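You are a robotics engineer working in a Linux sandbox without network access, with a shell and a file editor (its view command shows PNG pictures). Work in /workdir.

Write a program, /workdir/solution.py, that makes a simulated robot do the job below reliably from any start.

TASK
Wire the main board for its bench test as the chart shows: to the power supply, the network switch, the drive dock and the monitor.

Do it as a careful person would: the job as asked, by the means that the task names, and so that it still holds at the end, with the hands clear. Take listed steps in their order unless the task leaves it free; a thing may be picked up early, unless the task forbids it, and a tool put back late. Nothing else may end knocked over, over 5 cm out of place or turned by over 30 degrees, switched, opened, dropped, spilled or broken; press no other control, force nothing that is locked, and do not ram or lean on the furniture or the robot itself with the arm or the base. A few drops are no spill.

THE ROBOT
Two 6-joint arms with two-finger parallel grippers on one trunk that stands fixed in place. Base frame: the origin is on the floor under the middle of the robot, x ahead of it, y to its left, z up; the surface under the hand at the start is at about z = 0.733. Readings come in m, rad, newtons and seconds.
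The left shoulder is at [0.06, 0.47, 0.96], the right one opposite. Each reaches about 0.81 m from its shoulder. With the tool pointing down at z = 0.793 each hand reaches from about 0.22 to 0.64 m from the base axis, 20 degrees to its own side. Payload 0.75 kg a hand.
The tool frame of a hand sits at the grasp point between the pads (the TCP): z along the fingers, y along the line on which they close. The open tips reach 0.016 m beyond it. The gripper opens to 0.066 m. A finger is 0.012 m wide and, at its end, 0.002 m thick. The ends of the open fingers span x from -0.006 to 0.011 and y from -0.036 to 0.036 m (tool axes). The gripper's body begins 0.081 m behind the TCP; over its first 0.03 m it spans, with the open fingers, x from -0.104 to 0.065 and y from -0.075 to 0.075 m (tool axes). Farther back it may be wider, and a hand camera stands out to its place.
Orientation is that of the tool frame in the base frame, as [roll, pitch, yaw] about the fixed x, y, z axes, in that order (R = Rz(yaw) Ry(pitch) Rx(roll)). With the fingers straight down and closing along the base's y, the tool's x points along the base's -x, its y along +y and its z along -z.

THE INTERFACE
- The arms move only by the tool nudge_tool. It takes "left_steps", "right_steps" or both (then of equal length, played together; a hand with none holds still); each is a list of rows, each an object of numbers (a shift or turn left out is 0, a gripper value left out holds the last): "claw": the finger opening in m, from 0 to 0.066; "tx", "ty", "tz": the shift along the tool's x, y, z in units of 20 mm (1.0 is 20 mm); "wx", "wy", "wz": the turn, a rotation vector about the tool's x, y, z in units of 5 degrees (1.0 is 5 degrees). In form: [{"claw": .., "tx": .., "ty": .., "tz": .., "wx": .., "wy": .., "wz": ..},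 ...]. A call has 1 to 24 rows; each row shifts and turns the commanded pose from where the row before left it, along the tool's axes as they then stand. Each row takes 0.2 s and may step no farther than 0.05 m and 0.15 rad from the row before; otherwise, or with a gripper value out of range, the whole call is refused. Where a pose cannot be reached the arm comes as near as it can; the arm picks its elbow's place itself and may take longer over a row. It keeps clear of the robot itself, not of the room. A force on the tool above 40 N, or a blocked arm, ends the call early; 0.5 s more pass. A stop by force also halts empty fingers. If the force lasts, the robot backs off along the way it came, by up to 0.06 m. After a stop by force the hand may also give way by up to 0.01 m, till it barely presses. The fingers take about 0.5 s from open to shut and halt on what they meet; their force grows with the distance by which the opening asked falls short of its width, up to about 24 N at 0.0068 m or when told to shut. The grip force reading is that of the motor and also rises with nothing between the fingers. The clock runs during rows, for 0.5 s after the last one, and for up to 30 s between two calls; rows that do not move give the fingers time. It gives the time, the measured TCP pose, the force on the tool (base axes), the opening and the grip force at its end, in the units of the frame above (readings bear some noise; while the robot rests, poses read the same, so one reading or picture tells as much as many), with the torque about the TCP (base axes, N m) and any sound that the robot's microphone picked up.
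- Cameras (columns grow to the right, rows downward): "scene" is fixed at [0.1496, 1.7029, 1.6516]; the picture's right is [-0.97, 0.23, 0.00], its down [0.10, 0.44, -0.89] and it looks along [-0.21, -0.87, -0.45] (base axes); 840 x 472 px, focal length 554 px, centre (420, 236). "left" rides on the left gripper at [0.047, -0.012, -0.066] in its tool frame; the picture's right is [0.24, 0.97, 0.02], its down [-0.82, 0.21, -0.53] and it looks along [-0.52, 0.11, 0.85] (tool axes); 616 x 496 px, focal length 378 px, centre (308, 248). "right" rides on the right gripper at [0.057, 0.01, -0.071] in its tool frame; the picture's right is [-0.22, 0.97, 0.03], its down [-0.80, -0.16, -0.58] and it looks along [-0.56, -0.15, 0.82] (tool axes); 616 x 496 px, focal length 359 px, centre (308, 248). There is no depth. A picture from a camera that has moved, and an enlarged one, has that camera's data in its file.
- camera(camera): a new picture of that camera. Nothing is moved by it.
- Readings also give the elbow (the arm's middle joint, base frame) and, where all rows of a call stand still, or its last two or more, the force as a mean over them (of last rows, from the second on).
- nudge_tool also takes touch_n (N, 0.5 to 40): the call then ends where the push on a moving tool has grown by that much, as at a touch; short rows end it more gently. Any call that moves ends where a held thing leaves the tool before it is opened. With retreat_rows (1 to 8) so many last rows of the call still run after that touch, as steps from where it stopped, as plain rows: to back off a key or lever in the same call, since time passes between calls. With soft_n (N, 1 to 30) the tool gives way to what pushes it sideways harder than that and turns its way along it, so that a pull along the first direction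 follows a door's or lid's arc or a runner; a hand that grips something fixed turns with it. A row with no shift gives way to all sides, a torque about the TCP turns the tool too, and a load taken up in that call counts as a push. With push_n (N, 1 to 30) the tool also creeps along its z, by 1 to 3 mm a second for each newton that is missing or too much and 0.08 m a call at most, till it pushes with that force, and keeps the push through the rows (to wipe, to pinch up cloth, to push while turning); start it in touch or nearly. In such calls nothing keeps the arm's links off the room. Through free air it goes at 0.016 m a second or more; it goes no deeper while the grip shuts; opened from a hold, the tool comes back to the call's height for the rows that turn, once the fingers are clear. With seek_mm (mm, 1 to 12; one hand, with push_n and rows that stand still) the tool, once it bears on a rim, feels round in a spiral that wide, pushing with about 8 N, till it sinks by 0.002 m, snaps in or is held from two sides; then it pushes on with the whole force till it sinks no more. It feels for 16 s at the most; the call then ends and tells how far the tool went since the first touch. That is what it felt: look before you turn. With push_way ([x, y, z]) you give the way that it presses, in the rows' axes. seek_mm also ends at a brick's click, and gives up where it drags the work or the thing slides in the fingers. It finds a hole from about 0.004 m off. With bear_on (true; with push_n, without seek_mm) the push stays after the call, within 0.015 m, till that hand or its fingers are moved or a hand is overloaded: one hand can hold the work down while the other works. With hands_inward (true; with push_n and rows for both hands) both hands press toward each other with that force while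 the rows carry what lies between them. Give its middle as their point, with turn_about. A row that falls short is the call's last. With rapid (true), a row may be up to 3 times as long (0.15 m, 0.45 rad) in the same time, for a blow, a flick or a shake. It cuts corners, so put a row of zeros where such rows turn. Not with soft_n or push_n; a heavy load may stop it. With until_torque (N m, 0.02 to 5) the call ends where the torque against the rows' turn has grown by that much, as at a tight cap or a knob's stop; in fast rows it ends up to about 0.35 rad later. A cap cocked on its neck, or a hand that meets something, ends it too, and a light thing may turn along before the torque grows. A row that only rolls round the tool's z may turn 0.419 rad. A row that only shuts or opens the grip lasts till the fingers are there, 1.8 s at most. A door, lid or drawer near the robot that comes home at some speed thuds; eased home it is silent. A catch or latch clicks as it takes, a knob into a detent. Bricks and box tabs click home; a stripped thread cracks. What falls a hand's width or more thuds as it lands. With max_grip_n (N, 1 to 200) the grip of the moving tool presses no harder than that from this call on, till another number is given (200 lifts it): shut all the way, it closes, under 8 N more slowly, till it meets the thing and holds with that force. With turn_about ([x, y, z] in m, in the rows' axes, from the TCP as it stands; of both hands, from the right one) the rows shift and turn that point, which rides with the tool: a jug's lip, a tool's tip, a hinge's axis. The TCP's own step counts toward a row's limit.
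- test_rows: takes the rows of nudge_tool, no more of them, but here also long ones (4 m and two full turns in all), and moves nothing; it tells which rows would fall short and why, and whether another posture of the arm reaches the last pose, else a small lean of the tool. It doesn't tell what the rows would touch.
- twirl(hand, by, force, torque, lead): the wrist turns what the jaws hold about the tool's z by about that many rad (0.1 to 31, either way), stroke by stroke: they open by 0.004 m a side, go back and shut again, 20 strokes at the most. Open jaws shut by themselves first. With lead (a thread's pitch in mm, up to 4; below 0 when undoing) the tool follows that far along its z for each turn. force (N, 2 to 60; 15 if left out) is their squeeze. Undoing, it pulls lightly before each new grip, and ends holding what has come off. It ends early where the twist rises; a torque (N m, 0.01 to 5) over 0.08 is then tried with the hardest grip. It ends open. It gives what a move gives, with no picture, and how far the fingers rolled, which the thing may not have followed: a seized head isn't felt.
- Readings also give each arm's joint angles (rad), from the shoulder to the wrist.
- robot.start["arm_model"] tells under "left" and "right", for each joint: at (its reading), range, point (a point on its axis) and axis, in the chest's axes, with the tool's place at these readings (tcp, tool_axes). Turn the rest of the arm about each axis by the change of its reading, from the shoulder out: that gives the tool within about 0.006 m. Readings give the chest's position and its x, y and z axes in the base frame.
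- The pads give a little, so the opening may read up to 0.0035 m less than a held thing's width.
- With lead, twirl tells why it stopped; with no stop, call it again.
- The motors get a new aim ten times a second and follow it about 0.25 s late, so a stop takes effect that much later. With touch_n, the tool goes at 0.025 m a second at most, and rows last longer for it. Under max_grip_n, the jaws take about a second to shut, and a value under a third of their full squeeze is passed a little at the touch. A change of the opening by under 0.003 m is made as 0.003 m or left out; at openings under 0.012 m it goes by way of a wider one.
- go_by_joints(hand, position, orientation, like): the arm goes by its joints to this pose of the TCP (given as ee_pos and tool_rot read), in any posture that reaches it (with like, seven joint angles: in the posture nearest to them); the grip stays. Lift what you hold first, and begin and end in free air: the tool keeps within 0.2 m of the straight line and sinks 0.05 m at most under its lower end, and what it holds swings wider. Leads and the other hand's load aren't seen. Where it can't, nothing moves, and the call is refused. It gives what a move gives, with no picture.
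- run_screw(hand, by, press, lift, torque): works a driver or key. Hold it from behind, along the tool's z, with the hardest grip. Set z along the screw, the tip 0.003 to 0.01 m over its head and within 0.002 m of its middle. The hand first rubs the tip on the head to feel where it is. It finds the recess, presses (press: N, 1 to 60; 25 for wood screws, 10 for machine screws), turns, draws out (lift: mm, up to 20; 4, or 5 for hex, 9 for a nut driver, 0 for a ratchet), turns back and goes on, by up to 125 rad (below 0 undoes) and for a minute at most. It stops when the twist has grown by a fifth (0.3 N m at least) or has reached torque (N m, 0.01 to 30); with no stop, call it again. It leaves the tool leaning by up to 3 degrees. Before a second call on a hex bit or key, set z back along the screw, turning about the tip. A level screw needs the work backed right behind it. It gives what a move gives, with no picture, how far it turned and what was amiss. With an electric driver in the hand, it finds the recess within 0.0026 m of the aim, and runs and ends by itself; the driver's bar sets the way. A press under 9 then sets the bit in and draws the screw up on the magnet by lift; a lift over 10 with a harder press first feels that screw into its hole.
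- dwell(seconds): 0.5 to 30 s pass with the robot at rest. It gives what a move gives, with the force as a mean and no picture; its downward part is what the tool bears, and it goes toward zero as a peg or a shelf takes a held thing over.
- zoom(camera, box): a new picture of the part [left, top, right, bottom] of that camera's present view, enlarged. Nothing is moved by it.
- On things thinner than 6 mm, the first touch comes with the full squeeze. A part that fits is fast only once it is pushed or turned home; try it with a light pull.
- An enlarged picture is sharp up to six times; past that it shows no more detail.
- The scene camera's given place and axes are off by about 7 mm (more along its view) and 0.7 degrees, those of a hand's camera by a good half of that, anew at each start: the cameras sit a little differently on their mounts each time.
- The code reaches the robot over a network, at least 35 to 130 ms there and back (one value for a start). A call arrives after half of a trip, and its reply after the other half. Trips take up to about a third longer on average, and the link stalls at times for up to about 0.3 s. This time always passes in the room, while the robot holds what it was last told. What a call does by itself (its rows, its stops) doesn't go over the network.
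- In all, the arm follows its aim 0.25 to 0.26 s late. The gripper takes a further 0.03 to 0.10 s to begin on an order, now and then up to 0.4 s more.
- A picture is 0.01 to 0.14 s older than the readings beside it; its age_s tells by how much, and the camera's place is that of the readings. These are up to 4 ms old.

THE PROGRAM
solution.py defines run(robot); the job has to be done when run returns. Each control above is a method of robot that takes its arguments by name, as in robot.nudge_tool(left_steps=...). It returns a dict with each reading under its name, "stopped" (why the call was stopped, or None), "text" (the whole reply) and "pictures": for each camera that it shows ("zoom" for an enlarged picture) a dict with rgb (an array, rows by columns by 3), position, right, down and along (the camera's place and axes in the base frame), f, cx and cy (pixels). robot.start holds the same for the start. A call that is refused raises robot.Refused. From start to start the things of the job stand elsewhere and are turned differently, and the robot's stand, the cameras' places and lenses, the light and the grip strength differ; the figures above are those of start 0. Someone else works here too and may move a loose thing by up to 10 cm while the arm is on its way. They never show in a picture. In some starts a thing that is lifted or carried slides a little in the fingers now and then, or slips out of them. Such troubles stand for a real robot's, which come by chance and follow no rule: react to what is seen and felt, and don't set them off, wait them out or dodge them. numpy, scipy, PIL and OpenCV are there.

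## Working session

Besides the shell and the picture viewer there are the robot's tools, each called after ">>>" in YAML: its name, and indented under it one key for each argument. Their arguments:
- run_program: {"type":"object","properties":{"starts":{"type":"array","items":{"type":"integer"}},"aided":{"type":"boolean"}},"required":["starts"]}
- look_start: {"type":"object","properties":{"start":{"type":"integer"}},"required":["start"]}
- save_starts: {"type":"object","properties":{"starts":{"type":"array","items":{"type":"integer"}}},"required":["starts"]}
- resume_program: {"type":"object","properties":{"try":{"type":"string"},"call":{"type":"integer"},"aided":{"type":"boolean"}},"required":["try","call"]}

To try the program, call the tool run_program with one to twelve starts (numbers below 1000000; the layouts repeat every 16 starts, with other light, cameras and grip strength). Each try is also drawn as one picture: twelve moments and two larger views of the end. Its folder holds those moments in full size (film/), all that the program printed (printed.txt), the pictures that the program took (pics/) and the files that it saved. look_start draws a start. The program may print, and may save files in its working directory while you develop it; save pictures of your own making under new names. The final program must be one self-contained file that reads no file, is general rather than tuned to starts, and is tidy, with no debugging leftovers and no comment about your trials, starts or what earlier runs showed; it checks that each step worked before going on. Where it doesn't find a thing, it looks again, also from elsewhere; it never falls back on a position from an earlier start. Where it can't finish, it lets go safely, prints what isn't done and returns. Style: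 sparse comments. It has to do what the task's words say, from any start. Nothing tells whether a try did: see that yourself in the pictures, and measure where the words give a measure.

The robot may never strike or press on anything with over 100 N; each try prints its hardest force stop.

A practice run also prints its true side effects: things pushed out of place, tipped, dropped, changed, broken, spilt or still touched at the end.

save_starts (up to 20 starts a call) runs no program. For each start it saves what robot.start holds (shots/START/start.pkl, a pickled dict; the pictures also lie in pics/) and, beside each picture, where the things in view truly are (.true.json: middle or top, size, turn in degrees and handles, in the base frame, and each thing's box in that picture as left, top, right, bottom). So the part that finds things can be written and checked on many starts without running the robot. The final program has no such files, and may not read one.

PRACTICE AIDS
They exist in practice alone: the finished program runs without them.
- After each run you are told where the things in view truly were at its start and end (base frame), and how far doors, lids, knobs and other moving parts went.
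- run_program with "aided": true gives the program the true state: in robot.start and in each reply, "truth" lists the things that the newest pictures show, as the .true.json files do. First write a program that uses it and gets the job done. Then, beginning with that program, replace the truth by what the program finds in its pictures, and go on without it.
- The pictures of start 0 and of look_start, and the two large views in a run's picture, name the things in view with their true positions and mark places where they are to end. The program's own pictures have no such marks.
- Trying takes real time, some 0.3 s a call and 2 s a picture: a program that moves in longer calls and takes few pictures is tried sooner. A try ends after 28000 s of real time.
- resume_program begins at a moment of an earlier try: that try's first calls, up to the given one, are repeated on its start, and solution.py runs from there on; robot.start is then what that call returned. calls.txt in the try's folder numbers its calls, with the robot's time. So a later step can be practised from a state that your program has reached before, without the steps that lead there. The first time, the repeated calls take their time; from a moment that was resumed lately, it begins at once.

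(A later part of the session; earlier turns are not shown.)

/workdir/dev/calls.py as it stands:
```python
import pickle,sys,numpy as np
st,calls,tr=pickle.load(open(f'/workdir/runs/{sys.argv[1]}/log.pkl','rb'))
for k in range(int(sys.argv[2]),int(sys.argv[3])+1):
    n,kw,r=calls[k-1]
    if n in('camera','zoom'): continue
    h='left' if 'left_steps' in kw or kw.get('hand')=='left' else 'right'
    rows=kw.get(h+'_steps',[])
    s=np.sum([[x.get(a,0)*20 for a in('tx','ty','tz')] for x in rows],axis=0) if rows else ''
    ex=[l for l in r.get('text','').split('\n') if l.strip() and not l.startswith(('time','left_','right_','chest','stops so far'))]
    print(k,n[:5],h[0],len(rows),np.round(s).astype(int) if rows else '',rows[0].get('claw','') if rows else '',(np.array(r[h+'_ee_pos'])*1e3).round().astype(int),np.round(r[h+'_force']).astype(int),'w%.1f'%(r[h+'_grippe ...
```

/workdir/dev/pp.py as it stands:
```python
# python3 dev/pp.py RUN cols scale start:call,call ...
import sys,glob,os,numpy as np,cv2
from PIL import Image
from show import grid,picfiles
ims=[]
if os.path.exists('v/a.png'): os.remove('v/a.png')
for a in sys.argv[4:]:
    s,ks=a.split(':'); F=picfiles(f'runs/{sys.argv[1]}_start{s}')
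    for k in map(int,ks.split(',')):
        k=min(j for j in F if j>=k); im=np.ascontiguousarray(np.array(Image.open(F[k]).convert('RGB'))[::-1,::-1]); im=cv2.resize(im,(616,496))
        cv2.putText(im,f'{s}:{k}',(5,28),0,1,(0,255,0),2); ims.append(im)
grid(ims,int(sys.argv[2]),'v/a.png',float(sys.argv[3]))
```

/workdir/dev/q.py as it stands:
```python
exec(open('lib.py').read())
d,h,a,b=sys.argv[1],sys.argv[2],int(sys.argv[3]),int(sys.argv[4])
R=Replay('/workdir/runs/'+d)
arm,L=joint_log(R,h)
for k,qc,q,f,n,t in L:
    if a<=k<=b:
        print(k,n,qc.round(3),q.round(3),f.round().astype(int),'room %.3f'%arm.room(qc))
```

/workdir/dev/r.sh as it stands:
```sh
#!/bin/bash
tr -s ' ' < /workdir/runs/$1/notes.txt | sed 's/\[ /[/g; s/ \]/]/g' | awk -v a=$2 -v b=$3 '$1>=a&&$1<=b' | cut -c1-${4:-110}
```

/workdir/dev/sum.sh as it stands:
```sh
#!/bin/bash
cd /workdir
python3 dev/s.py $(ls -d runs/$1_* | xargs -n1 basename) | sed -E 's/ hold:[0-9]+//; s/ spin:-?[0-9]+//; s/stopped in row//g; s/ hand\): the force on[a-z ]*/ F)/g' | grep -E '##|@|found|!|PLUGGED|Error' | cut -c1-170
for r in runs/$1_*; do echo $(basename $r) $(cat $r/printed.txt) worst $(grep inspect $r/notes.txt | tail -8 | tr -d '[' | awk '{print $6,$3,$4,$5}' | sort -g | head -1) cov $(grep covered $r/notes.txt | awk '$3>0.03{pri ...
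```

>>> run_program:
  starts: [112,114,115,116,118,119,120,124,125,126,127,131]

```text
start 112: the program ran to its end; ended at 1047 s after 1032 calls; force stops 0; side effects: none; picture: runs/032_start112/film.png
truly, at the start (base frame, m): red lead middle [0.308, 0.162, 0.735]; red plug middle [0.397, 0.229, 0.74], turned -92.0 degrees; red plug middle [0.442, 0.159, 0.74], turned -63.0 degrees; yellow lead middle [0.392, 0.048, 0.737]; yellow plug middle [0.519, 0.085, 0.74], turned -100.0 degrees; yellow plug middle [0.496, 0.054, 0.74], turned -83.0 degrees; blue lead middle [0.301, -0.038, 0.737]; blue plug middle [0.414, -0.027, 0.74], turned -118.0 degrees; blue plug middle [0.407, -0.128, 0.739], turned -117.0 degrees; white lead middle [0.362, -0.32, 0.736]; white plug middle [0.494, -0.302, 0.74], turned -92.0 degrees; white plug middle [0.457, -0.39, 0.74], turned -108.0 degrees; drive dock middle [0.594, -0.279, 0.794], turned -87.0 degrees; test monitor middle [0.59, -0.427, 0.833], turned -95.0 degrees; network switch middle [0.626, 0.112, 0.77], turned -92.0 degrees; main board test rig middle [0.588, -0.082, 0.76], turned -90.0 degrees
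truly, at the end (base frame, m): red lead middle [0.444, 0.151, 0.759]; red plug middle [0.518, 0.302, 0.777], turned -96.0 degrees; red plug middle [0.553, -0.005, 0.777], turned -98.0 degrees; yellow lead middle [0.44, 0.02, 0.754]; yellow plug middle [0.56, 0.112, 0.777], turned -90.0 degrees; yellow plug middle [0.549, -0.059, 0.777], turned -98.0 degrees; blue lead middle [0.425, -0.179, 0.752]; blue plug middle [0.543, -0.114, 0.777], turned -95.0 degrees; blue plug middle [0.528, -0.266, 0.777], turned -97.0 degrees; white lead middle [0.424, -0.285, 0.753]; white plug middle [0.538, -0.168, 0.777], turned -95.0 degrees; white plug middle [0.514, -0.42, 0.777], turned -95.0 degrees; test monitor middle [0.592, -0.427, 0.833], turned -95.0 degrees; wireless card middle [0.569, 0.494, 0.746], turned -95.0 degrees; bench power supply middle [0.592, 0.294, 0.796], turned -97.0 degrees; green memory card middle [0.577, 0.574, 0.746], turned -95.0 degrees

start 114: the program ran to its end; ended at 1025 s after 1112 calls; force stops 0; side effects: none; picture: runs/032_start114/film.png
truly, at the start (base frame, m): red lead middle [0.303, 0.309, 0.739]; red plug middle [0.389, 0.409, 0.743], turned -54.0 degrees; red plug middle [0.428, 0.318, 0.743], turned -69.0 degrees; yellow lead middle [0.346, 0.169, 0.739]; yellow plug middle [0.477, 0.196, 0.743], turned -78.0 degrees; yellow plug middle [0.45, 0.13, 0.743], turned -86.0 degrees; blue lead middle [0.354, -0.089, 0.739]; blue plug middle [0.447, -0.084, 0.742], turned -144.0 degrees; blue plug middle [0.465, -0.193, 0.742], turned -119.0 degrees; white lead middle [0.266, -0.355, 0.738]; white plug middle [0.334, -0.239, 0.743], turned -51.0 degrees; white plug middle [0.381, -0.326, 0.743],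 turned -39.0 degrees; network switch middle [0.57, 0.248, 0.773], turned -89.0 degrees; main board test rig middle [0.586, 0.019, 0.764], turned -90.0 degrees; bench power supply middle [0.525, 0.41, 0.8], turned -126.0 degrees
truly, at the end (base frame, m): red lead middle [0.399, 0.249, 0.76]; red plug middle [0.458, 0.403, 0.78], turned -105.0 degrees; red plug middle [0.513, 0.099, 0.78], turned -90.0 degrees; yellow lead middle [0.401, 0.147, 0.756]; yellow plug middle [0.517, 0.044, 0.78], turned -89.0 degrees; blue lead middle [0.408, -0.106, 0.756]; blue plug middle [0.517, -0.011, 0.78], turned -87.0 degrees; blue plug middle [0.524, -0.178, 0.78], turned -88.0 degrees; white lead middle [0.421, -0.194, 0.759]; white plug middle [0.52, -0.066, 0.78], turned -87.0 degrees; white plug middle [0.531, -0.314, 0.78], turned -88.0 degrees; bench power supply middle [0.529, 0.381, 0.8], turned -108.0 degrees; wireless card middle [0.462, 0.599, 0.749], turned -87.0 degrees; clock coin cell middle [0.527, 0.607, 0.749], turned -87.0 degrees; test monitor middle [0.61, -0.31, 0.837], turned -87.0 degrees; green memory card middle [0.459, 0.679, 0.749], turned -87.0 degrees

start 115: the program ran to its end; ended at 1027 s after 1227 calls; force stops 2, the hardest at 40 N; side effects: none; picture: runs/032_start115/film.png
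truly, at the start (base frame, m): red lead middle [0.316, 0.214, 0.745]; red plug middle [0.352, 0.298, 0.748], turned -55.0 degrees; red plug middle [0.419, 0.307, 0.748], turned -46.0 degrees; yellow lead middle [0.293, 0.061, 0.745]; yellow plug middle [0.406, 0.116, 0.749], turned -85.0 degrees; yellow plug middle [0.418, 0.006, 0.749], turned -96.0 degrees; blue lead middle [0.319, -0.148, 0.746]; blue plug middle [0.406, -0.09, 0.748], turned -77.0 degrees; blue plug middle [0.439, -0.127, 0.75], turned -88.0 degrees; white lead middle [0.346, -0.119, 0.746]; white plug middle [0.478, -0.125, 0.748], turned -144.0 degrees; white plug middle [0.409, -0.236, 0.748], turned -115.0 degrees; network switch middle [0.554, 0.242, 0.778], turned -86.0 degrees; drive dock middle [0.559, -0.153, 0.801], turned -87.0 degrees; main board test rig middle [0.555, 0.038, 0.769], turned -81.0 degrees; bench power supply middle [0.474, 0.412, 0.804], turned -91.0 degrees
truly, at the end (base frame, m): red lead middle [0.374, 0.25, 0.765]; red plug middle [0.426, 0.413, 0.784], turned -87.0 degrees; red plug middle [0.499, 0.112, 0.785], turned -87.0 degrees; yellow lead middle [0.384, 0.143, 0.761]; yellow plug middle [0.49, 0.236, 0.784], turned -85.0 degrees; blue lead middle [0.405, -0.097, 0.759]; blue plug middle [0.507, 0.004, 0.785], turned -83.0 degrees; blue plug middle [0.519, -0.163, 0.784], turned -85.0 degrees; white lead middle [0.42, -0.184, 0.768]; white plug middle [0.532, -0.311, 0.784], turned 94.0 degrees; white plug middle [0.511, -0.048, 0.785], turned 95.0 degrees; bench power supply middle [0.498, 0.413, 0.804], turned -91.0 degrees; wireless card middle [0.426, 0.606, 0.755], turned -85.0 degrees; clock coin cell middle [0.491, 0.616, 0.755], turned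 -85.0 degrees; green memory card middle [0.428, 0.676, 0.754], turned -76.0 degrees; test monitor middle [0.608, -0.305, 0.839], turned -85.0 degrees

start 116: the program ran to its end; ended at 1079 s after 1200 calls; force stops 1, the hardest at 40 N; side effects: none; picture: runs/032_start116/film.png
truly, at the start (base frame, m): red lead middle [0.322, 0.199, 0.746]; red plug middle [0.448, 0.246, 0.75], turned -91.0 degrees; red plug middle [0.43, 0.168, 0.75], turned -73.0 degrees; yellow lead middle [0.314, -0.029, 0.746]; yellow plug middle [0.398, 0.067, 0.75], turned -61.0 degrees; yellow plug middle [0.44, -0.011, 0.751], turned -59.0 degrees; blue lead middle [0.358, -0.055, 0.747]; blue plug middle [0.487, -0.105, 0.749], turned -127.0 degrees; blue plug middle [0.4, -0.167, 0.749], turned -135.0 degrees; white lead middle [0.363, -0.338, 0.746]; white plug middle [0.458, -0.244, 0.75], turned -65.0 degrees; white plug middle [0.474, -0.319, 0.75], turned -56.0 degrees; network switch middle [0.59, 0.114, 0.78], turned -87.0 degrees; bench power supply middle [0.54, 0.279, 0.807], turned -38.0 degrees; main board test rig middle [0.607, -0.097, 0.771], turned -89.0 degrees; drive dock middle [0.599, -0.296, 0.804], turned -92.0 degrees
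truly, at the end (base frame, m): red lead middle [0.416, 0.095, 0.764]; red plug middle [0.49, 0.258, 0.787], turned -50.0 degrees; red plug middle [0.531, -0.015, 0.787], turned -90.0 degrees; yellow lead middle [0.428, -0.002, 0.764]; yellow plug middle [0.534, 0.117, 0.787], turned -89.0 degrees; yellow plug middle [0.533, -0.07, 0.787], turned -89.0 degrees; blue lead middle [0.423, -0.185, 0.769]; blue plug middle [0.53, -0.124, 0.787], turned -91.0 degrees; blue plug middle [0.529, -0.299, 0.787], turned -91.0 degrees; white lead middle [0.426, -0.304, 0.764]; white plug middle [0.53, -0.178, 0.787], turned -90.0 degrees; white plug middle [0.528, -0.431, 0.787], turned -91.0 degrees; bench power supply middle [0.547, 0.307, 0.807], turned -49.0 degrees; test monitor middle [0.606, -0.432, 0.843], turned -90.0 degrees; clock coin cell middle [0.571, 0.488, 0.756], turned -90.0 degrees; drive dock middle [0.607, -0.3, 0.804], turned -90.0 degrees

start 118: the program ran to its end; ended at 1125 s after 1145 calls; force stops 0; side effects: none; picture: runs/032_start118/film.png
truly, at the start (base frame, m): red lead middle [0.265, 0.288, 0.748]; red plug middle [0.399, 0.24, 0.753], turned -123.0 degrees; red plug middle [0.316, 0.194, 0.753], turned -118.0 degrees; yellow lead middle [0.312, 0.081, 0.75]; yellow plug middle [0.426, 0.139, 0.753], turned -83.0 degrees; yellow plug middle [0.436, 0.05, 0.753], turned -85.0 degrees; blue lead middle [0.254, -0.017, 0.75]; blue plug middle [0.372, 0.004, 0.753], turned -108.0 degrees; blue plug middle [0.365, -0.081, 0.752], turned -100.0 degrees; white lead middle [0.262, -0.273, 0.749]; white plug middle [0.353, -0.182, 0.753], turned -60.0 degrees; white plug middle [0.385, -0.27, 0.753], turned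 -75.0 degrees; network switch middle [0.571, 0.162, 0.783], turned -99.0 degrees; bench power supply middle [0.573, 0.362, 0.81], turned -124.0 degrees; drive dock middle [0.532, -0.233, 0.807], turned -99.0 degrees; main board test rig middle [0.556, -0.042, 0.774], turned -102.0 degrees
truly, at the end (base frame, m): red lead middle [0.44, 0.218, 0.769]; red plug middle [0.525, 0.371, 0.79], turned -112.0 degrees; red plug middle [0.502, 0.037, 0.79], turned -98.0 degrees; yellow lead middle [0.395, 0.086, 0.767]; yellow plug middle [0.517, 0.166, 0.79], turned -96.0 degrees; yellow plug middle [0.498, -0.018, 0.79], turned -97.0 degrees; blue lead middle [0.37, -0.137, 0.767]; blue plug middle [0.474, -0.229, 0.79], turned -96.0 degrees; white lead middle [0.369, -0.239, 0.766]; white plug middle [0.485, -0.127, 0.79], turned -96.0 degrees; white plug middle [0.459, -0.371, 0.79], turned -96.0 degrees; test monitor middle [0.537, -0.38, 0.847], turned -96.0 degrees; wireless card middle [0.527, 0.542, 0.759], turned -96.0 degrees; bench power supply middle [0.593, 0.341, 0.81], turned -115.0 degrees; drive dock middle [0.552, -0.238, 0.807], turned -96.0 degrees; green memory card middle [0.535, 0.621, 0.759], turned -96.0 degrees

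start 119: the program ran to its end; ended at 958 s after 1016 calls; force stops 0; side effects: none; picture: runs/032_start119/film.png
truly, at the start (base frame, m): red lead middle [0.268, 0.197, 0.729]; red plug middle [0.391, 0.221, 0.734], turned -100.0 degrees; red plug middle [0.376, 0.133, 0.734], turned -99.0 degrees; yellow lead middle [0.381, 0.261, 0.731]; yellow plug middle [0.484, 0.197, 0.734], turned -158.0 degrees; yellow plug middle [0.435, 0.158, 0.734], turned -153.0 degrees; blue lead middle [0.303, -0.092, 0.73]; blue plug middle [0.414, -0.122, 0.733], turned -125.0 degrees; blue plug middle [0.378, -0.203, 0.733], turned -131.0 degrees; white lead middle [0.356, -0.294, 0.73]; white plug middle [0.493, -0.299, 0.734], turned -117.0 degrees; white plug middle [0.439, -0.358, 0.734], turned -94.0 degrees; drive dock middle [0.556, -0.17, 0.786], turned -93.0 degrees; network switch middle [0.593, 0.225, 0.763], turned -82.0 degrees; test monitor middle [0.601, -0.335, 0.824], turned -92.0 degrees; main board test rig middle [0.601, 0.009, 0.754], turned -95.0 degrees
truly, at the end (base frame, m): red lead middle [0.445, 0.218, 0.751]; red plug middle [0.543, 0.37, 0.77], turned -69.0 degrees; red plug middle [0.543, 0.082, 0.77], turned -93.0 degrees; yellow lead middle [0.434, 0.129, 0.746]; yellow plug middle [0.549, 0.235, 0.77], turned -91.0 degrees; yellow plug middle [0.543, 0.029, 0.77], turned -93.0 degrees; blue lead middle [0.412, -0.094, 0.746]; blue plug middle [0.539, -0.025, 0.769], turned -87.0 degrees; blue plug middle [0.509, -0.174, 0.769], turned -91.0 degrees; white lead middle [0.431, -0.202, 0.752]; white plug middle [0.538, -0.076, 0.77], turned -91.0 degrees; white plug middle [0.531, -0.333, 0.77], turned -92.0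 degrees; wireless card middle [0.522, 0.583, 0.741], turned -92.0 degrees; bench power supply middle [0.611, 0.393, 0.789], turned -71.0 degrees; test monitor middle [0.606, -0.335, 0.824], turned -92.0 degrees; green memory card middle [0.525, 0.663, 0.74], turned -92.0 degrees

start 120: the program ran to its end; ended at 973 s after 1188 calls; force stops 0; side effects: none; picture: runs/032_start120/film.png
truly, at the start (base frame, m): red lead middle [0.303, 0.374, 0.74]; red plug middle [0.422, 0.441, 0.744], turned -73.0 degrees; red plug middle [0.413, 0.324, 0.744], turned -103.0 degrees; yellow lead middle [0.375, 0.204, 0.74]; yellow plug middle [0.47, 0.283, 0.744], turned -65.0 degrees; yellow plug middle [0.508, 0.177, 0.744], turned -88.0 degrees; blue lead middle [0.363, 0.028, 0.74]; blue plug middle [0.507, -0.003, 0.743], turned -128.0 degrees; blue plug middle [0.422, -0.052, 0.743], turned -103.0 degrees; white lead middle [0.422, -0.245, 0.74]; white plug middle [0.421, -0.101, 0.744], turned -26.0 degrees; white plug middle [0.537, -0.185, 0.744], turned -26.0 degrees; network switch middle [0.58, 0.325, 0.773], turned -74.0 degrees; bench power supply middle [0.539, 0.507, 0.799], turned -81.0 degrees; main board test rig middle [0.608, 0.129, 0.764], turned -79.0 degrees; drive dock middle [0.663, -0.056, 0.797], turned -85.0 degrees
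truly, at the end (base frame, m): red lead middle [0.413, 0.352, 0.759]; red plug middle [0.491, 0.519, 0.78], turned -86.0 degrees; red plug middle [0.5, 0.191, 0.78], turned -86.0 degrees; yellow lead middle [0.409, 0.226, 0.756]; yellow plug middle [0.532, 0.325, 0.78], turned -79.0 degrees; yellow plug middle [0.509, 0.139, 0.78], turned -85.0 degrees; blue lead middle [0.444, -0.022, 0.757]; blue plug middle [0.514, 0.085, 0.78], turned -82.0 degrees; blue plug middle [0.59, -0.066, 0.78], turned -84.0 degrees; white lead middle [0.466, -0.113, 0.758]; white plug middle [0.522, 0.033, 0.781], turned -82.0 degrees; white plug middle [0.606, -0.216, 0.78], turned -84.0 degrees; bench power supply middle [0.563, 0.52, 0.799], turned -90.0 degrees; network switch middle [0.606, 0.337, 0.773], turned -81.0 degrees; wireless card middle [0.475, 0.689, 0.75], turned -84.0 degrees; clock coin cell middle [0.539, 0.701, 0.75], turned -84.0 degrees

start 124: the program ran to its end; ended at 838 s after 943 calls; force stops 0; side effects: none; picture: runs/032_start124/film.png
truly, at the start (base frame, m): red lead middle [0.298, 0.13, 0.742]; red plug middle [0.372, 0.186, 0.745], turned -83.0 degrees; red plug middle [0.436, 0.155, 0.745], turned -54.0 degrees; yellow lead middle [0.331, 0.087, 0.744]; yellow plug middle [0.431, 0.025, 0.746], turned -150.0 degrees; yellow plug middle [0.373, -0.032, 0.746], turned -156.0 degrees; blue lead middle [0.325, -0.227, 0.742]; blue plug middle [0.405, -0.14, 0.745], turned -53.0 degrees; blue plug middle [0.421, -0.168, 0.745], turned -47.0 degrees; white lead middle [0.319, -0.376, 0.742]; white plug middle [0.438, -0.292, 0.745], turned -68.0 degrees; white plug middle [0.424, -0.402, 0.745], turned -69.0 degrees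; network switch middle [0.567, 0.126, 0.774], turned -93.0 degrees; main board test rig middle [0.57, -0.066, 0.765], turned -92.0 degrees; drive dock middle [0.601, -0.26, 0.797], turned -77.0 degrees; bench power supply middle [0.517, 0.3, 0.8], turned -73.0 degrees
truly, at the end (base frame, m): red lead middle [0.401, 0.145, 0.763]; red plug middle [0.469, 0.307, 0.781], turned -78.0 degrees; red plug middle [0.517, 0.006, 0.781], turned -88.0 degrees; yellow lead middle [0.403, 0.024, 0.757]; yellow plug middle [0.51, 0.117, 0.781], turned -85.0 degrees; yellow plug middle [0.522, -0.047, 0.781], turned -87.0 degrees; blue lead middle [0.418, -0.185, 0.757]; blue plug middle [0.525, -0.1, 0.781], turned -85.0 degrees; blue plug middle [0.534, -0.258, 0.78], turned -87.0 degrees; white lead middle [0.437, -0.285, 0.758]; white plug middle [0.529, -0.151, 0.781], turned -86.0 degrees; white plug middle [0.549, -0.401, 0.781], turned -86.0 degrees; wireless card middle [0.443, 0.508, 0.752], turned -86.0 degrees; bench power supply middle [0.539, 0.318, 0.8], turned -82.0 degrees; green memory card middle [0.437, 0.588, 0.751], turned -86.0 degrees; clock coin cell middle [0.508, 0.518, 0.752], turned -86.0 degrees

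start 125: the program ran to its end; ended at 707 s after 793 calls; force stops 0; side effects: none; picture: runs/032_start125/film.png
truly, at the start (base frame, m): red lead middle [0.358, 0.144, 0.747]; red plug middle [0.448, 0.234, 0.751], turned -73.0 degrees; red plug middle [0.5, 0.08, 0.751], turned -96.0 degrees; yellow lead middle [0.376, -0.01, 0.747]; yellow plug middle [0.524, 0.042, 0.751], turned -85.0 degrees; yellow plug middle [0.459, -0.102, 0.751], turned -104.0 degrees; blue lead middle [0.371, -0.271, 0.747]; blue plug middle [0.465, -0.146, 0.751], turned -49.0 degrees; blue plug middle [0.479, -0.284, 0.751], turned -52.0 degrees; white lead middle [0.347, -0.539, 0.739]; white plug middle [0.413, -0.43, 0.751], turned -55.0 degrees; white plug middle [0.456, -0.496, 0.752], turned -27.0 degrees; drive dock middle [0.633, -0.314, 0.806], turned -90.0 degrees; test monitor middle [0.613, -0.461, 0.846], turned -90.0 degrees; main board test rig middle [0.604, -0.115, 0.772], turned -95.0 degrees; network switch middle [0.617, 0.102, 0.782], turned -92.0 degrees
truly, at the end (base frame, m): red lead middle [0.45, 0.1, 0.769]; red plug middle [0.553, 0.229, 0.789], turned -88.0 degrees; red plug middle [0.552, -0.034, 0.788], turned -97.0 degrees; yellow lead middle [0.439, 0.014, 0.765]; yellow plug middle [0.554, 0.102, 0.789], turned -89.0 degrees; yellow plug middle [0.55, -0.089, 0.789], turned -96.0 degrees; blue lead middle [0.437, -0.227, 0.765]; blue plug middle [0.544, -0.145, 0.788], turned -93.0 degrees; blue plug middle [0.556, -0.315, 0.789], turned -90.0 degrees; white lead middle [0.447, -0.327, 0.768]; white plug middle [0.54, -0.2, 0.789], turned -94.0 degrees; white plug middle [0.557, -0.462, 0.789], turned -90.0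 degrees; green memory card middle [0.524, 0.545, 0.757], turned -90.0 degrees; clock coin cell middle [0.589, 0.47, 0.757], turned -90.0 degrees; square processor middle [0.59, 0.545, 0.758], turned -90.0 degrees; test monitor middle [0.636, -0.462, 0.846], turned -90.0 degrees

start 126: the program ran to its end; ended at 987 s after 972 calls; force stops 1, the hardest at 40 N; side effects: none; picture: runs/032_start126/film.png
truly, at the start (base frame, m): red lead middle [0.345, 0.315, 0.747]; red plug middle [0.457, 0.347, 0.75], turned -109.0 degrees; red plug middle [0.459, 0.225, 0.75], turned -102.0 degrees; yellow lead middle [0.356, -0.008, 0.747]; yellow plug middle [0.397, 0.128, 0.751], turned -35.0 degrees; yellow plug middle [0.492, 0.008, 0.751], turned -40.0 degrees; blue lead middle [0.316, -0.115, 0.749]; blue plug middle [0.387, -0.093, 0.751], turned -119.0 degrees; blue plug middle [0.467, -0.146, 0.75], turned -102.0 degrees; white lead middle [0.269, -0.228, 0.747]; white plug middle [0.394, -0.27, 0.75], turned -126.0 degrees; white plug middle [0.309, -0.352, 0.75], turned -146.0 degrees; drive dock middle [0.567, -0.24, 0.804], turned -103.0 degrees; main board test rig middle [0.59, -0.048, 0.771], turned -94.0 degrees; test monitor middle [0.547, -0.383, 0.842], turned -81.0 degrees; network switch middle [0.558, 0.156, 0.78], turned -103.0 degrees
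truly, at the end (base frame, m): red lead middle [0.424, 0.174, 0.77]; red plug middle [0.531, 0.302, 0.787], turned -91.0 degrees; red plug middle [0.522, 0.036, 0.787], turned -93.0 degrees; yellow lead middle [0.403, 0.086, 0.763]; yellow plug middle [0.508, 0.158, 0.787], turned -98.0 degrees; yellow plug middle [0.521, -0.018, 0.787], turned -94.0 degrees; blue lead middle [0.402, -0.164, 0.766]; blue plug middle [0.518, -0.071, 0.787], turned -92.0 degrees; white lead middle [0.403, -0.246, 0.768]; white plug middle [0.516, -0.125, 0.787], turned -92.0 degrees; white plug middle [0.498, -0.374, 0.787], turned -89.0 degrees; wireless card middle [0.499, 0.528, 0.757], turned -96.0 degrees; test monitor middle [0.575, -0.372, 0.842], turned -88.0 degrees; green memory card middle [0.508, 0.611, 0.757], turned -92.0 degrees; clock coin cell middle [0.571, 0.534, 0.757], turned -92.0 degrees; bench power supply middle [0.603, 0.3, 0.806], turned -92.0 degrees

start 127: the program ran to its end; ended at 956 s after 948 calls; force stops 1, the hardest at 40 N; side effects: none; picture: runs/032_start127/film.png
truly, at the start (base frame, m): red lead middle [0.331, 0.204, 0.74]; red plug middle [0.401, 0.31, 0.743], turned -54.0 degrees; red plug middle [0.453, 0.237, 0.743], turned -54.0 degrees; yellow lead middle [0.353, 0.175, 0.742]; yellow plug middle [0.449, 0.112, 0.744], turned -153.0 degrees; yellow plug middle [0.422, 0.079, 0.744], turned -118.0 degrees; blue lead middle [0.382, -0.033, 0.74]; blue plug middle [0.497, -0.01, 0.743], turned -145.0 degrees; blue plug middle [0.461, -0.168, 0.743], turned -133.0 degrees; white lead middle [0.31, -0.323, 0.739]; white plug middle [0.372, -0.195, 0.743], turned -64.0 degrees; white plug middle [0.45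, -0.334, 0.743], turned -63.0 degrees; drive dock middle [0.617, -0.169, 0.797], turned -91.0 degrees; network switch middle [0.567, 0.268, 0.773], turned -82.0 degrees; main board test rig middle [0.585, 0.044, 0.764], turned -68.0 degrees; test monitor middle [0.655, -0.315, 0.836], turned -84.0 degrees
truly, at the end (base frame, m): red lead middle [0.41, 0.263, 0.76]; red plug middle [0.478, 0.419, 0.78], turned -79.0 degrees; red plug middle [0.531, 0.128, 0.78], turned -85.0 degrees; yellow lead middle [0.416, 0.154, 0.756]; yellow plug middle [0.538, 0.074, 0.78], turned -85.0 degrees; blue lead middle [0.446, -0.103, 0.756]; blue plug middle [0.542, 0.019, 0.78], turned -84.0 degrees; blue plug middle [0.563, -0.179, 0.78], turned -86.0 degrees; white lead middle [0.469, -0.192, 0.761]; white plug middle [0.548, -0.034, 0.78], turned -84.0 degrees; white plug middle [0.58, -0.323, 0.78], turned -84.0 degrees; bench power supply middle [0.552, 0.431, 0.8], turned -82.0 degrees; wireless card middle [0.457, 0.579, 0.75], turned -91.0 degrees; clock coin cell middle [0.514, 0.595, 0.75], turned -84.0 degrees; green memory card middle [0.441, 0.662, 0.749], turned -84.0 degrees; network switch middle [0.593, 0.27, 0.773], turned -84.0 degrees

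start 131: the program ran to its end; ended at 1021 s after 1061 calls; force stops 1, the hardest at 40 N; side effects: none; picture: runs/032_start131/film.png
truly, at the start (base frame, m): red lead middle [0.316, 0.214, 0.745]; red plug middle [0.352, 0.298, 0.748], turned -55.0 degrees; red plug middle [0.419, 0.307, 0.748], turned -46.0 degrees; yellow lead middle [0.293, 0.061, 0.745]; yellow plug middle [0.406, 0.116, 0.749], turned -85.0 degrees; yellow plug middle [0.418, 0.006, 0.749], turned -96.0 degrees; blue lead middle [0.319, -0.148, 0.746]; blue plug middle [0.406, -0.09, 0.748], turned -77.0 degrees; blue plug middle [0.439, -0.127, 0.75], turned -88.0 degrees; white lead middle [0.346, -0.119, 0.746]; white plug middle [0.478, -0.125, 0.748], turned -144.0 degrees; white plug middle [0.409, -0.236, 0.748], turned -115.0 degrees; network switch middle [0.554, 0.242, 0.778], turned -86.0 degrees; main board test rig middle [0.555, 0.038, 0.769], turned -81.0 degrees; drive dock middle [0.559, -0.153, 0.801], turned -87.0 degrees; bench power supply middle [0.474, 0.412, 0.804], turned -91.0 degrees
truly, at the end (base frame, m): red lead middle [0.372, 0.249, 0.765]; red plug middle [0.417, 0.414, 0.784], turned -89.0 degrees; yellow lead middle [0.385, 0.141, 0.761]; yellow plug middle [0.49, 0.238, 0.785], turned -85.0 degrees; yellow plug middle [0.505, 0.053, 0.785], turned -87.0 degrees; blue lead middle [0.428, -0.075, 0.788]; blue plug middle [0.507, 0.0, 0.784], turned -86.0 degrees; blue plug middle [0.509, -0.129, 0.786], turned -101.0 degrees; white lead middle [0.419, -0.184, 0.773]; white plug middle [0.532, -0.311, 0.785], turned 95.0 degrees; white plug middle [0.512, -0.053, 0.785], turned 95.0 degrees; bench power supply middle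 [0.49, 0.413, 0.804], turned -92.0 degrees; wireless card middle [0.426, 0.606, 0.755], turned -85.0 degrees; clock coin cell middle [0.491, 0.616, 0.755], turned -85.0 degrees; green memory card middle [0.428, 0.676, 0.754], turned -76.0 degrees; test monitor middle [0.608, -0.305, 0.839], turned -85.0 degrees
```

```bash
cd /workdir; dev/sum.sh 032
```

```text
## 032_start112
706 monitor-white lk:2 R20/0.0 line:14 @775 the plug could not be lined up
1032 PLUGGED 8 dict_values([1, 1, 1, 1, 1, 1, 2, 1])
## 032_start114
610 board-blue R35/1.5 line:14 @687 the plug could not be lined up
1112 PLUGGED 8 dict_values([1, 1, 1, 1, 1, 2, 1, 1])
## 032_start115
348 switch-yellow L20/0.0 f:20x26N d-6. dev[12 -2 0] !:  5 (left F)@426 the plug did not go home
1008 board-white lk:9 R25/1.1 !:  1 (right hand): the held thin @1053 the arm was stopped on its way
1056 board-white lk:5 R20/1.1 f:26x23N d0.3 dev[27 1 -4] !:  5 (right F)
1227 PLUGGED 8 dict_values([1, 1, 2, 1, 1, 1, 1, 2])
## 032_start116
729 board-yellow lk:4 R25/0.1 f:17x17N d-0.1 dev[3 1 -1] !: snap  1 (right F)
1200 PLUGGED 8 dict_values([1, 1, 1, 1, 1, 1, 1, 1])
## 032_start118
570 board-yellow lk:3 L30/0.9 f:14x12N d-0.3 dev[18 -16 6] !: hold lost snap
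1145 PLUGGED 8 dict_values([1, 1, 1, 1, 1, 1, 1, 1])
## 032_start119
1016 PLUGGED 8 dict_values([1, 1, 1, 1, 1, 1, 1, 1])
## 032_start120
1188 PLUGGED 8 dict_values([1, 1, 1, 1, 1, 1, 1, 1])
## 032_start124
943 PLUGGED 8 dict_values([1, 1, 1, 1, 1, 1, 1, 1])
## 032_start125
793 PLUGGED 8 dict_values([1, 1, 1, 1, 1, 1, 1, 1])
## 032_start126
122 supply-red L15/2.4 f:17x17N d1.5 dev[2 -2 1] !:  1 (left F)@190 the plug did not go home
216 ! heard: snap
972 PLUGGED 8 dict_values([2, 1, 1, 1, 1, 1, 1, 1])
## 032_start127
750 board-white lk:3 R40/2.6 f:18x10N d-0.6 dev[37 16 -16] !:  1 (right F)
948 PLUGGED 8 dict_values([1, 1, 1, 1, 1, 1, 1, 1])
## 032_start131
426 dock-blue lk:3 R20/0.0 line:11 f:26x2N d-7.8 dev[29 -23 8] @534 the plug met the rim of its socket
837 board-white lk:16 @875 its plug was not found
875 board-white lk:12 R35/1.0 line:5 f:26x22N d0.4 dev[26 -5 -4] !: snap  1 (right F)
1035 found again dock [-9.5 36.3 -0.5 -0. 0.1 -17.]
1061 PLUGGED 8 dict_values([1, 1, 1, 1, 2, 1, 1, 2])
032_start112 worst -0.5 switch yellow 1.00 cov draw
032_start114 worst -0.1 board white 0.99 cov 890:0.07 draw 894
032_start115 worst -0.7 dock blue 1.00 cov 1026:0.15 1036:0.15 1070:0.08 1080:0.07 draw
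032_start116 worst -0.3 board red 1.00 cov draw
032_start118 worst -1. switch yellow 1.00 cov 434:0.06 773:0.14 draw 437 776
032_start119 worst -1.1 board blue 0.99 cov draw
032_start120 worst -0.7 board blue 0.97 cov 996:0.14 1025:0.04 draw 999
032_start124 worst -0.4 board white 1.00 cov draw
032_start125 worst -1.2 switch yellow 1.00 cov draw
032_start126 worst -0.1 monitor white 1.00 cov draw
032_start127 worst -0.8 supply red 0.93 cov 761:0.09 788:0.05 draw 765
032_start131 worst -1. supply red 0.98 cov 897:0.16 909:0.16 draw
```

```bash
cd /workdir && dev/r.sh 031_start99 0 2000 110 | grep -E "=====|plan|SETBACK|covered" | head -40; echo; dev/r.sh 032_start131 0 2000 130 | grep -E "=====|plan|SETBACK|covered|white \[|tow" | tail -48; ls runs/032_start131/film | head -20
```

```text
36 ===== clear board white
38 plan right cost 10.78 pitch 20.00 open 36.36 place (480 -233 751.9 h-17.9)
50 SETBACK the fingers did not get down beside the plug
50 ===== clear board white
56 plan right cost 10.75 pitch 20.00 open 36.36 place (480 -233 751.9 h-17.7)
85 ===== clear switch yellow
89 plan left cost 2.76 pitch 20.00 open 26.17 place (428 163 752.4 h2.0)
114 ===== supply red
118 plan left cost 4.85 pitch 15.00 open 23.33 
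246 ===== board red
250 plan left cost 4.05 pitch 35.00 open 27.83 
339 ===== switch yellow
343 plan left cost 0.00 pitch 20.00 open 26.17 
348 covered 0.00
425 ===== board yellow
429 plan left cost 0.00 pitch 20.00 open 26.17 
434 covered 0.00
549 ===== dock blue
553 plan right cost 0.00 pitch 20.00 open 28.07 
558 covered 0.00
638 ===== board blue
642 plan right cost 1.47 pitch 35.00 open 28.07 
647 covered 0.00
731 ===== monitor white
735 plan right cost 0.86 pitch 20.00 open 31.86 
740 covered 0.00
820 ===== board white
839 plan right cost 10.49 pitch 10.00 open 36.36 
844 SETBACK the plug is no longer where it was seen
845 ===== board white
856 plan right cost 1.83 pitch 40.00 open 31.86 
861 covered 0.16
868 plan right cost 1.84 pitch 40.00 open 31.86 
873 covered 0.16
880 plan right cost 1.83 pitch 40.00 open 31.86 

647 plan right cost 1.95 pitch 30.00 open 28.08 
652 covered 0.00
758 white [('0.53', '(443 -250 751.0 h-1.4)'), ('0.46', '(389 -257 751.3 h-77.3)')]
758 ===== monitor white
762 white [('0.55', '(442 -250 751.8 h-2.4)'), ('0.44', '(389 -257 751.3 h-77.5)')]
762 plan right cost 0.85 pitch 20.00 open 31.87 
767 covered 0.00
837 ===== board white
842 white []
844 white []
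846 white []
848 white []
850 white []
852 white [('0.01', '(502 -403 751.9 h-15.7)')]
854 white [('0.01', '(502 -403 751.9 h-15.7)'), ('0.01', '(620 -434 752.7 h-38.0)')]
856 white [('0.01', '(502 -403 751.9 h-15.7)'), ('0.01', '(620 -434 752.7 h-38.0)')]
858 white [('0.01', '(502 -403 751.9 h-15.7)'), ('0.01', '(620 -434 752.7 h-38.0)')]
860 white [('0.01', '(502 -403 751.9 h-15.7)'), ('0.01', '(620 -434 752.7 h-38.0)')]
862 white [('0.01', '(502 -403 751.9 h-15.7)'), ('0.01', '(620 -434 752.7 h-38.0)')]
867 white [('0.01', '(502 -403 751.9 h-15.7)'), ('0.01', '(620 -434 752.7 h-38.0)')]
869 white [('0.01', '(502 -403 751.9 h-15.7)'), ('0.01', '(620 -434 752.7 h-38.0)')]
871 white [('0.01', '(502 -403 751.9 h-15.7)'), ('0.01', '(620 -434 752.7 h-38.0)')]
873 white [('0.01', '(502 -403 751.9 h-15.7)'), ('0.01', '(620 -434 752.7 h-38.0)')]
875 white [('0.01', '(502 -403 751.9 h-15.7)'), ('0.01', '(620 -434 752.7 h-38.0)')]
875 SETBACK its plug was not found
875 ===== board white
882 white []
884 white []
886 white [('0.01', '(606 -399 750.7 h-23.4)')]
888 white [('0.01', '(606 -399 750.7 h-23.4)')]
890 white [('0.01', '(606 -399 750.7 h-23.4)')]
892 white [('0.41', '(471 -185 751.3 h2.3)'), ('0.01', '(606 -399 750.7 h-23.4)')]
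892 plan right cost 1.00 pitch 35.00 open 31.87 
897 covered 0.16
900 white [('0.01', '(640 -486 753.3 h-50.8)')]
902 white []
904 white [('0.27', '(471 -185 751.7 h1.9)')]
904 plan right cost 1.00 pitch 35.00 open 31.87 
909 covered 0.16
912 white [('0.01', '(638 -483 753.2 h-50.9)'), ('0.01', '(617 -458 751.1 h-45.1)')]
914 white []
916 white [('0.28', '(471 -185 751.7 h2.0)')]
916 plan right cost 1.01 pitch 35.00 open 31.87 
930 tow [1.54 2.89 3.22] [-2.87 0.15 18.24]
935 tow [-1.66 2.92 0.96] [0.99 19.31 0.95]
936 tow [-1.38 3.93 0.6] [0.29 22.02 0.96]
937 tow [-1.99 4.04 1.38] [0.57 23.03 0.61]
940 tow [-2.69 2.63 0.26] [2.94 11.16 -7.82]
00_0s.png
01_38s.png
02_88s.png
03_128s.png
04_177s.png
05_244s.png
06_337s.png
07_463s.png
08_640s.png
09_748s.png
10_875s.png
11_1021s.png
```

```bash
cd /workdir && dev/r.sh 032_start131 0 660 130 | grep -E "=====|plan|SETBACK|white \[" | head -30; rm -f v/a.png; python3 dev/pp.py 032 3 0.62 131:38,430,647,762,886,892
```

```text
36 white [('2.21', '(416 -242 751.4 h-25.6)'), ('1.95', '(481 -138 751.6 h-53.8)'), ('0.02', '(565 -435 752.3 h129.9)'), ('0.02', 
36 ===== clear board white
38 white [('0.55', '(482 -137 751.2 h-53.5)'), ('0.22', '(417 -242 751.6 h-25.2)')]
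38 plan right cost 10.79 pitch 20.00 open 36.37 place (482 -233 751.9 h-17.8)
70 ===== clear switch yellow
74 plan left cost 2.73 pitch 20.00 open 26.18 place (429 164 752.3 h2.0)
100 ===== supply red
104 plan left cost 2.83 pitch 15.00 open 23.33 
173 ===== board red
177 plan left cost 3.32 pitch 10.00 open 27.83 
280 ===== switch yellow
284 plan left cost 0.00 pitch 20.00 open 26.18 
344 ===== board yellow
349 plan left cost 0.01 pitch 20.00 open 26.18 
424 white [('0.55', '(477 -238 751.3 h-42.7)'), ('0.43', '(416 -242 751.3 h-17.3)')]
426 ===== dock blue
430 plan right cost 0.00 pitch 20.00 open 28.08 
534 SETBACK the plug met the rim of its socket
545 white [('0.40', '(406 -274 751.2 h-37.8)'), ('0.40', '(440 -240 752.2 h34.3)')]
547 ===== board blue
551 plan right cost 3.28 pitch 25.00 open 28.08 
640 white [('0.55', '(442 -249 751.6 h0.7)'), ('0.44', '(391 -257 751.3 h-71.8)')]
640 ===== dock blue
647 plan right cost 1.95 pitch 30.00 open 28.08 
```

View /workdir/v/a.png

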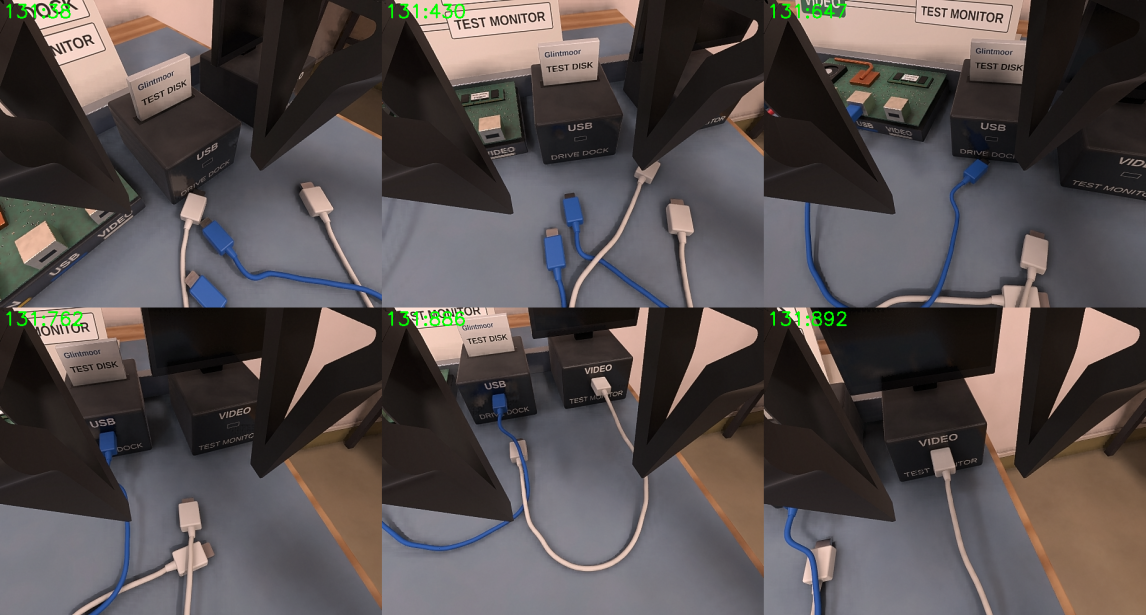

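```bash
cd /workdir && dev/r.sh 032_start112 738 776 90 | grep -v "in hand"; echo; dev/r.sh 032_start114 652 688 90 | grep -v "^[0-9]* in hand"; ls dev/*.py | tr '\n' ' '
```

```text
742 lookout [-40.8 -44.4 60.6] 16
743 panel 18 [0.7 1.1 0.4 0.2 -0. -0.1]
748 line 0.98 8 [-26.2 0.3 5.3 2.1 -24.4 0.1]
751 line 0.99 0 [-10.1 5.8 4. 0.8 -1.2 0.7]
753 line 1.00 0 [-3.1 4.4 4. -0.1 -0.4 0.4]
755 line 0.99 0 [-1.2 4.5 3.2 0.2 -0.3 0.5]
757 line 0.97 0 [-4.9 3. 2.5 -0.2 -0.1 0.8]
759 line 0.99 0 [-3.5 3.5 0. 0.1 -0.1 0.3]
761 line 0.99 0 [-4.9 3. -0.2 0.1 -0.1 0.7]
763 line 0.99 0 [-3.9 2.4 -0. 0. -0.1 0.6]
765 line 1.00 0 [-3.7 2.6 -0. 0.1 -0. 0.5]
767 line 1.00 0 [-3.8 2.4 0.3 0. 0.1 0.5]
769 line 0.99 0 [-4.2 2.2 0.3 -0. 0.2 0.5]
771 line 0.99 0 [-2.8 2.4 -0.1 -0. 0. 0.2]
773 line 1.00 0 [-4.6 2.3 -0. -0. 0.1 0.4]
775 line 0.96 0 [-3.2 2.3 -0.1 -0. 0.1 0.2]
775 SETBACK the plug could not be lined up

659 pressing 18.56 1.66 [-0.2 2.3 1.9 -0.3 -0.3 0.6] [-0.3 0.1 30.9]
661 line 0.95 10 [-24.8 -1.7 -2.3 -0. -0.2 -0.7]
663 line 0.96 12 [-12. -2.4 -0.4 -0. -0.1 0.9]
665 line 0.96 11 [-5.2 -0.4 -2.3 -0.2 0.2 -0.]
667 line 0.94 12 [-3.2 2.3 2.2 0.3 -0.1 0.2]
669 line 0.91 12 [-3.3 1.3 2.2 0.2 -0.2 -0.1]
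671 line 0.91 11 [-5.2 -0.8 -3.1 -0.1 0.2 -0.3]
673 line 0.96 11 [-5.1 -1.9 -1.9 -0.5 0.2 -0.1]
675 line 0.96 11 [-3.1 -2.2 -1.4 -0.2 0.1 -0.2]
677 line 0.96 12 [-3.8 0.6 3.5 0.3 -0.1 -0.2]
679 line 0.96 15 [-1.6 0. 3.4 0.3 -0.2 0.1]
681 line 0.98 11 [-4.4 -0.8 -2.4 -0.1 0. -0.1]
683 line 0.87 11 [-2.6 -3.1 -1.8 -0.5 0.2 0.]
685 line 0.94 12 [-4.5 1.3 2. 0.1 0. 0.]
687 line 0.98 12 [-4.2 1.9 -0.5 -0.1 -0. 0.3]
687 SETBACK the plug could not be lined up
dev/base.py dev/calls.py dev/clr.py dev/cov.py dev/debug.py dev/e.py dev/e1.py dev/e2.py dev/e3.py dev/e4.py dev/e5.py dev/e6.py dev/e7.py dev/e8.py dev/e9.py dev/ent.py dev/evheld.py dev/evlying.py dev/f.py dev/fp.py dev/lib.py dev/mk1.py dev/mk2.py dev/mk3.py dev/mk4.py dev/mk5.py dev/mkheld.py dev/mklying.py dev/mkstate.py dev/mos.py dev/mv.py dev/path.py dev/pics.py dev/plan.py dev/pp.py dev/prof.py dev/pu.py dev/q.py dev/s.py dev/show.py dev/state.py dev/sub.py dev/t.py dev/t2.py dev/tp.py dev/tr.py dev/x1.py dev/x2.py dev/x3.py 
```

```bash
cd /workdir && cat dev/x3.py | head -30; cd dev; python3 q.py 032_start114 right 662 686 | cut -c1-110; cd ..;  dev/r.sh 032_start112 706 742 100 | grep -E "plan|in hand|lying|down"; rm -f v/a.png; python3 dev/pp.py 032 3 0.6 112:743,748,761
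```

```text
_init = Job.__init__
def _forced(self, robot):
    _init(self, robot)
    self.fumbles[ENDS[int(robot.start["left_ee_pos"][0] * 1e4) % 8]] = 2
Job.__init__ = _forced
662 3 [ 0.98  0.97  1.   -0.66  0.92  1.39] [ 0.98  0.97  1.03 -0.66  0.92  1.4 ] [-6 -9  2] room 0.247
664 3 [ 0.97  1.    0.94 -0.64  0.95  1.37] [ 0.97  1.01  0.95 -0.64  0.96  1.38] [ -6 -10   1] room 0.216
666 1 [ 0.97  0.99  0.93 -0.65  0.95  1.37] [ 0.97  1.01  0.94 -0.64  0.96  1.37] [-2 -3  0] room 0.227
668 1 [ 0.97  0.97  0.95 -0.65  0.96  1.38] [ 0.97  1.01  0.94 -0.64  0.96  1.38] [ 7 10 -4] room 0.251
670 1 [ 0.97  1.    0.94 -0.64  0.96  1.37] [ 0.97  1.01  0.95 -0.64  0.96  1.38] [1 1 3] room 0.211
672 1 [ 0.97  0.96  0.94 -0.65  0.95  1.37] [ 0.97  1.01  0.95 -0.64  0.96  1.38] [ 2  3 -4] room 0.253
674 1 [ 0.97  1.    0.93 -0.64  0.96  1.37] [ 0.97  1.01  0.95 -0.64  0.96  1.38] [-5 -7  2] room 0.213
676 1 [ 0.98  0.96  0.94 -0.65  0.96  1.38] [ 0.97  1.01  0.95 -0.64  0.96  1.38] [ 4  7 -6] room 0.253
678 1 [ 0.97  1.    0.93 -0.64  0.96  1.37] [ 0.97  1.    0.95 -0.64  0.95  1.37] [0 2 3] room 0.212
680 1 [ 0.98  1.    0.94 -0.65  0.96  1.38] [ 0.97  1.01  0.95 -0.64  0.96  1.38] [ 0 -1  3] room 0.212
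682 1 [ 0.97  0.98  0.94 -0.64  0.96  1.36] [ 0.97  1.01  0.95 -0.64  0.96  1.37] [ 0  0 -3] room 0.235
684 1 [ 0.98  0.97  0.94 -0.64  0.96  1.38] [ 0.97  1.01  0.94 -0.64  0.96  1.38] [ 1  1 -5] room 0.251
686 1 [ 0.97  1.01  0.94 -0.64  0.96  1.37] [ 0.98  1.01  0.94 -0.64  0.96  1.38] [-3 -2  2] room 0.210
710 plan right cost 0.00 pitch 20.00 open 32.44 
714 lying 1.00 [-0.2 0.1 -0.2 -0.6 0.8 -0.2]
720 lying 1.00 [0.2 -0.1 -0. 0.4 0.2 0.]
723 down [0.1 0.1 0.2 0.2 0. 0.]
726 in hand 0.94 [0.5 0.1 0.5 -0.1 0.2 0.1]
```

View /workdir/v/a.png

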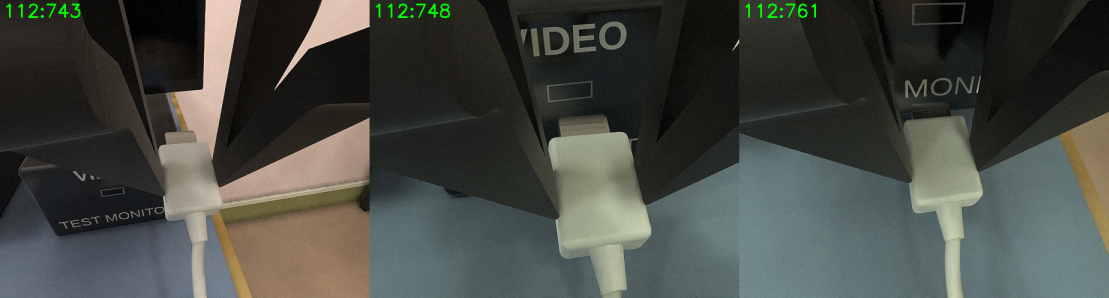

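```bash
cd /workdir && dev/r.sh 032_start112 742 800 100 | grep -E "in hand|panel|tow|!|plan" | head -14; python3 dev/calls.py 032_start112 744 752 0; rm -f v/a.png; python3 dev/pp.py 032 3 0.6 112:726,748,751
```

```text
743 in hand 0.32 True
743 panel 18 [0.7 1.1 0.4 0.2 -0. -0.1]
748 in hand 0.98 [-0.8 0.3 1.5 2.1 -24.4 0.2]
751 in hand 0.99 [0. -0. -0.1 0.7 -0.5 0.1]
790 panel 29 [2.3 0.5 0.5 0.2 -0. 0.1]
793 plan right cost 0.37 pitch 20.00 open 32.44 
744 nudge r 2 [11 16 20]  [ 463 -450  835] [1 0 4] w20.4 
745 nudge r 2 [ 5 14 12]  [ 462 -434  821] [ 1 -1  3] w20.4 
746 nudge r 2 [-1 16 11]  [ 463 -420  808] [-5 -1  2] w20.4 
747 nudge r 4 [-5 -2 23]  [ 476 -423  788] [-4  0  2] w20.4 
749 nudge r 24 [-18   4  -7]  [ 495 -415  799] [-11   0   6] w20.4 
750 nudge r 1 [-1  0  0]  [ 496 -414  800] [-14   0   5] w20.4 
752 nudge r 2 [-7 -2  0]  [ 503 -416  801] [-10  -1   5] w20.4 
```

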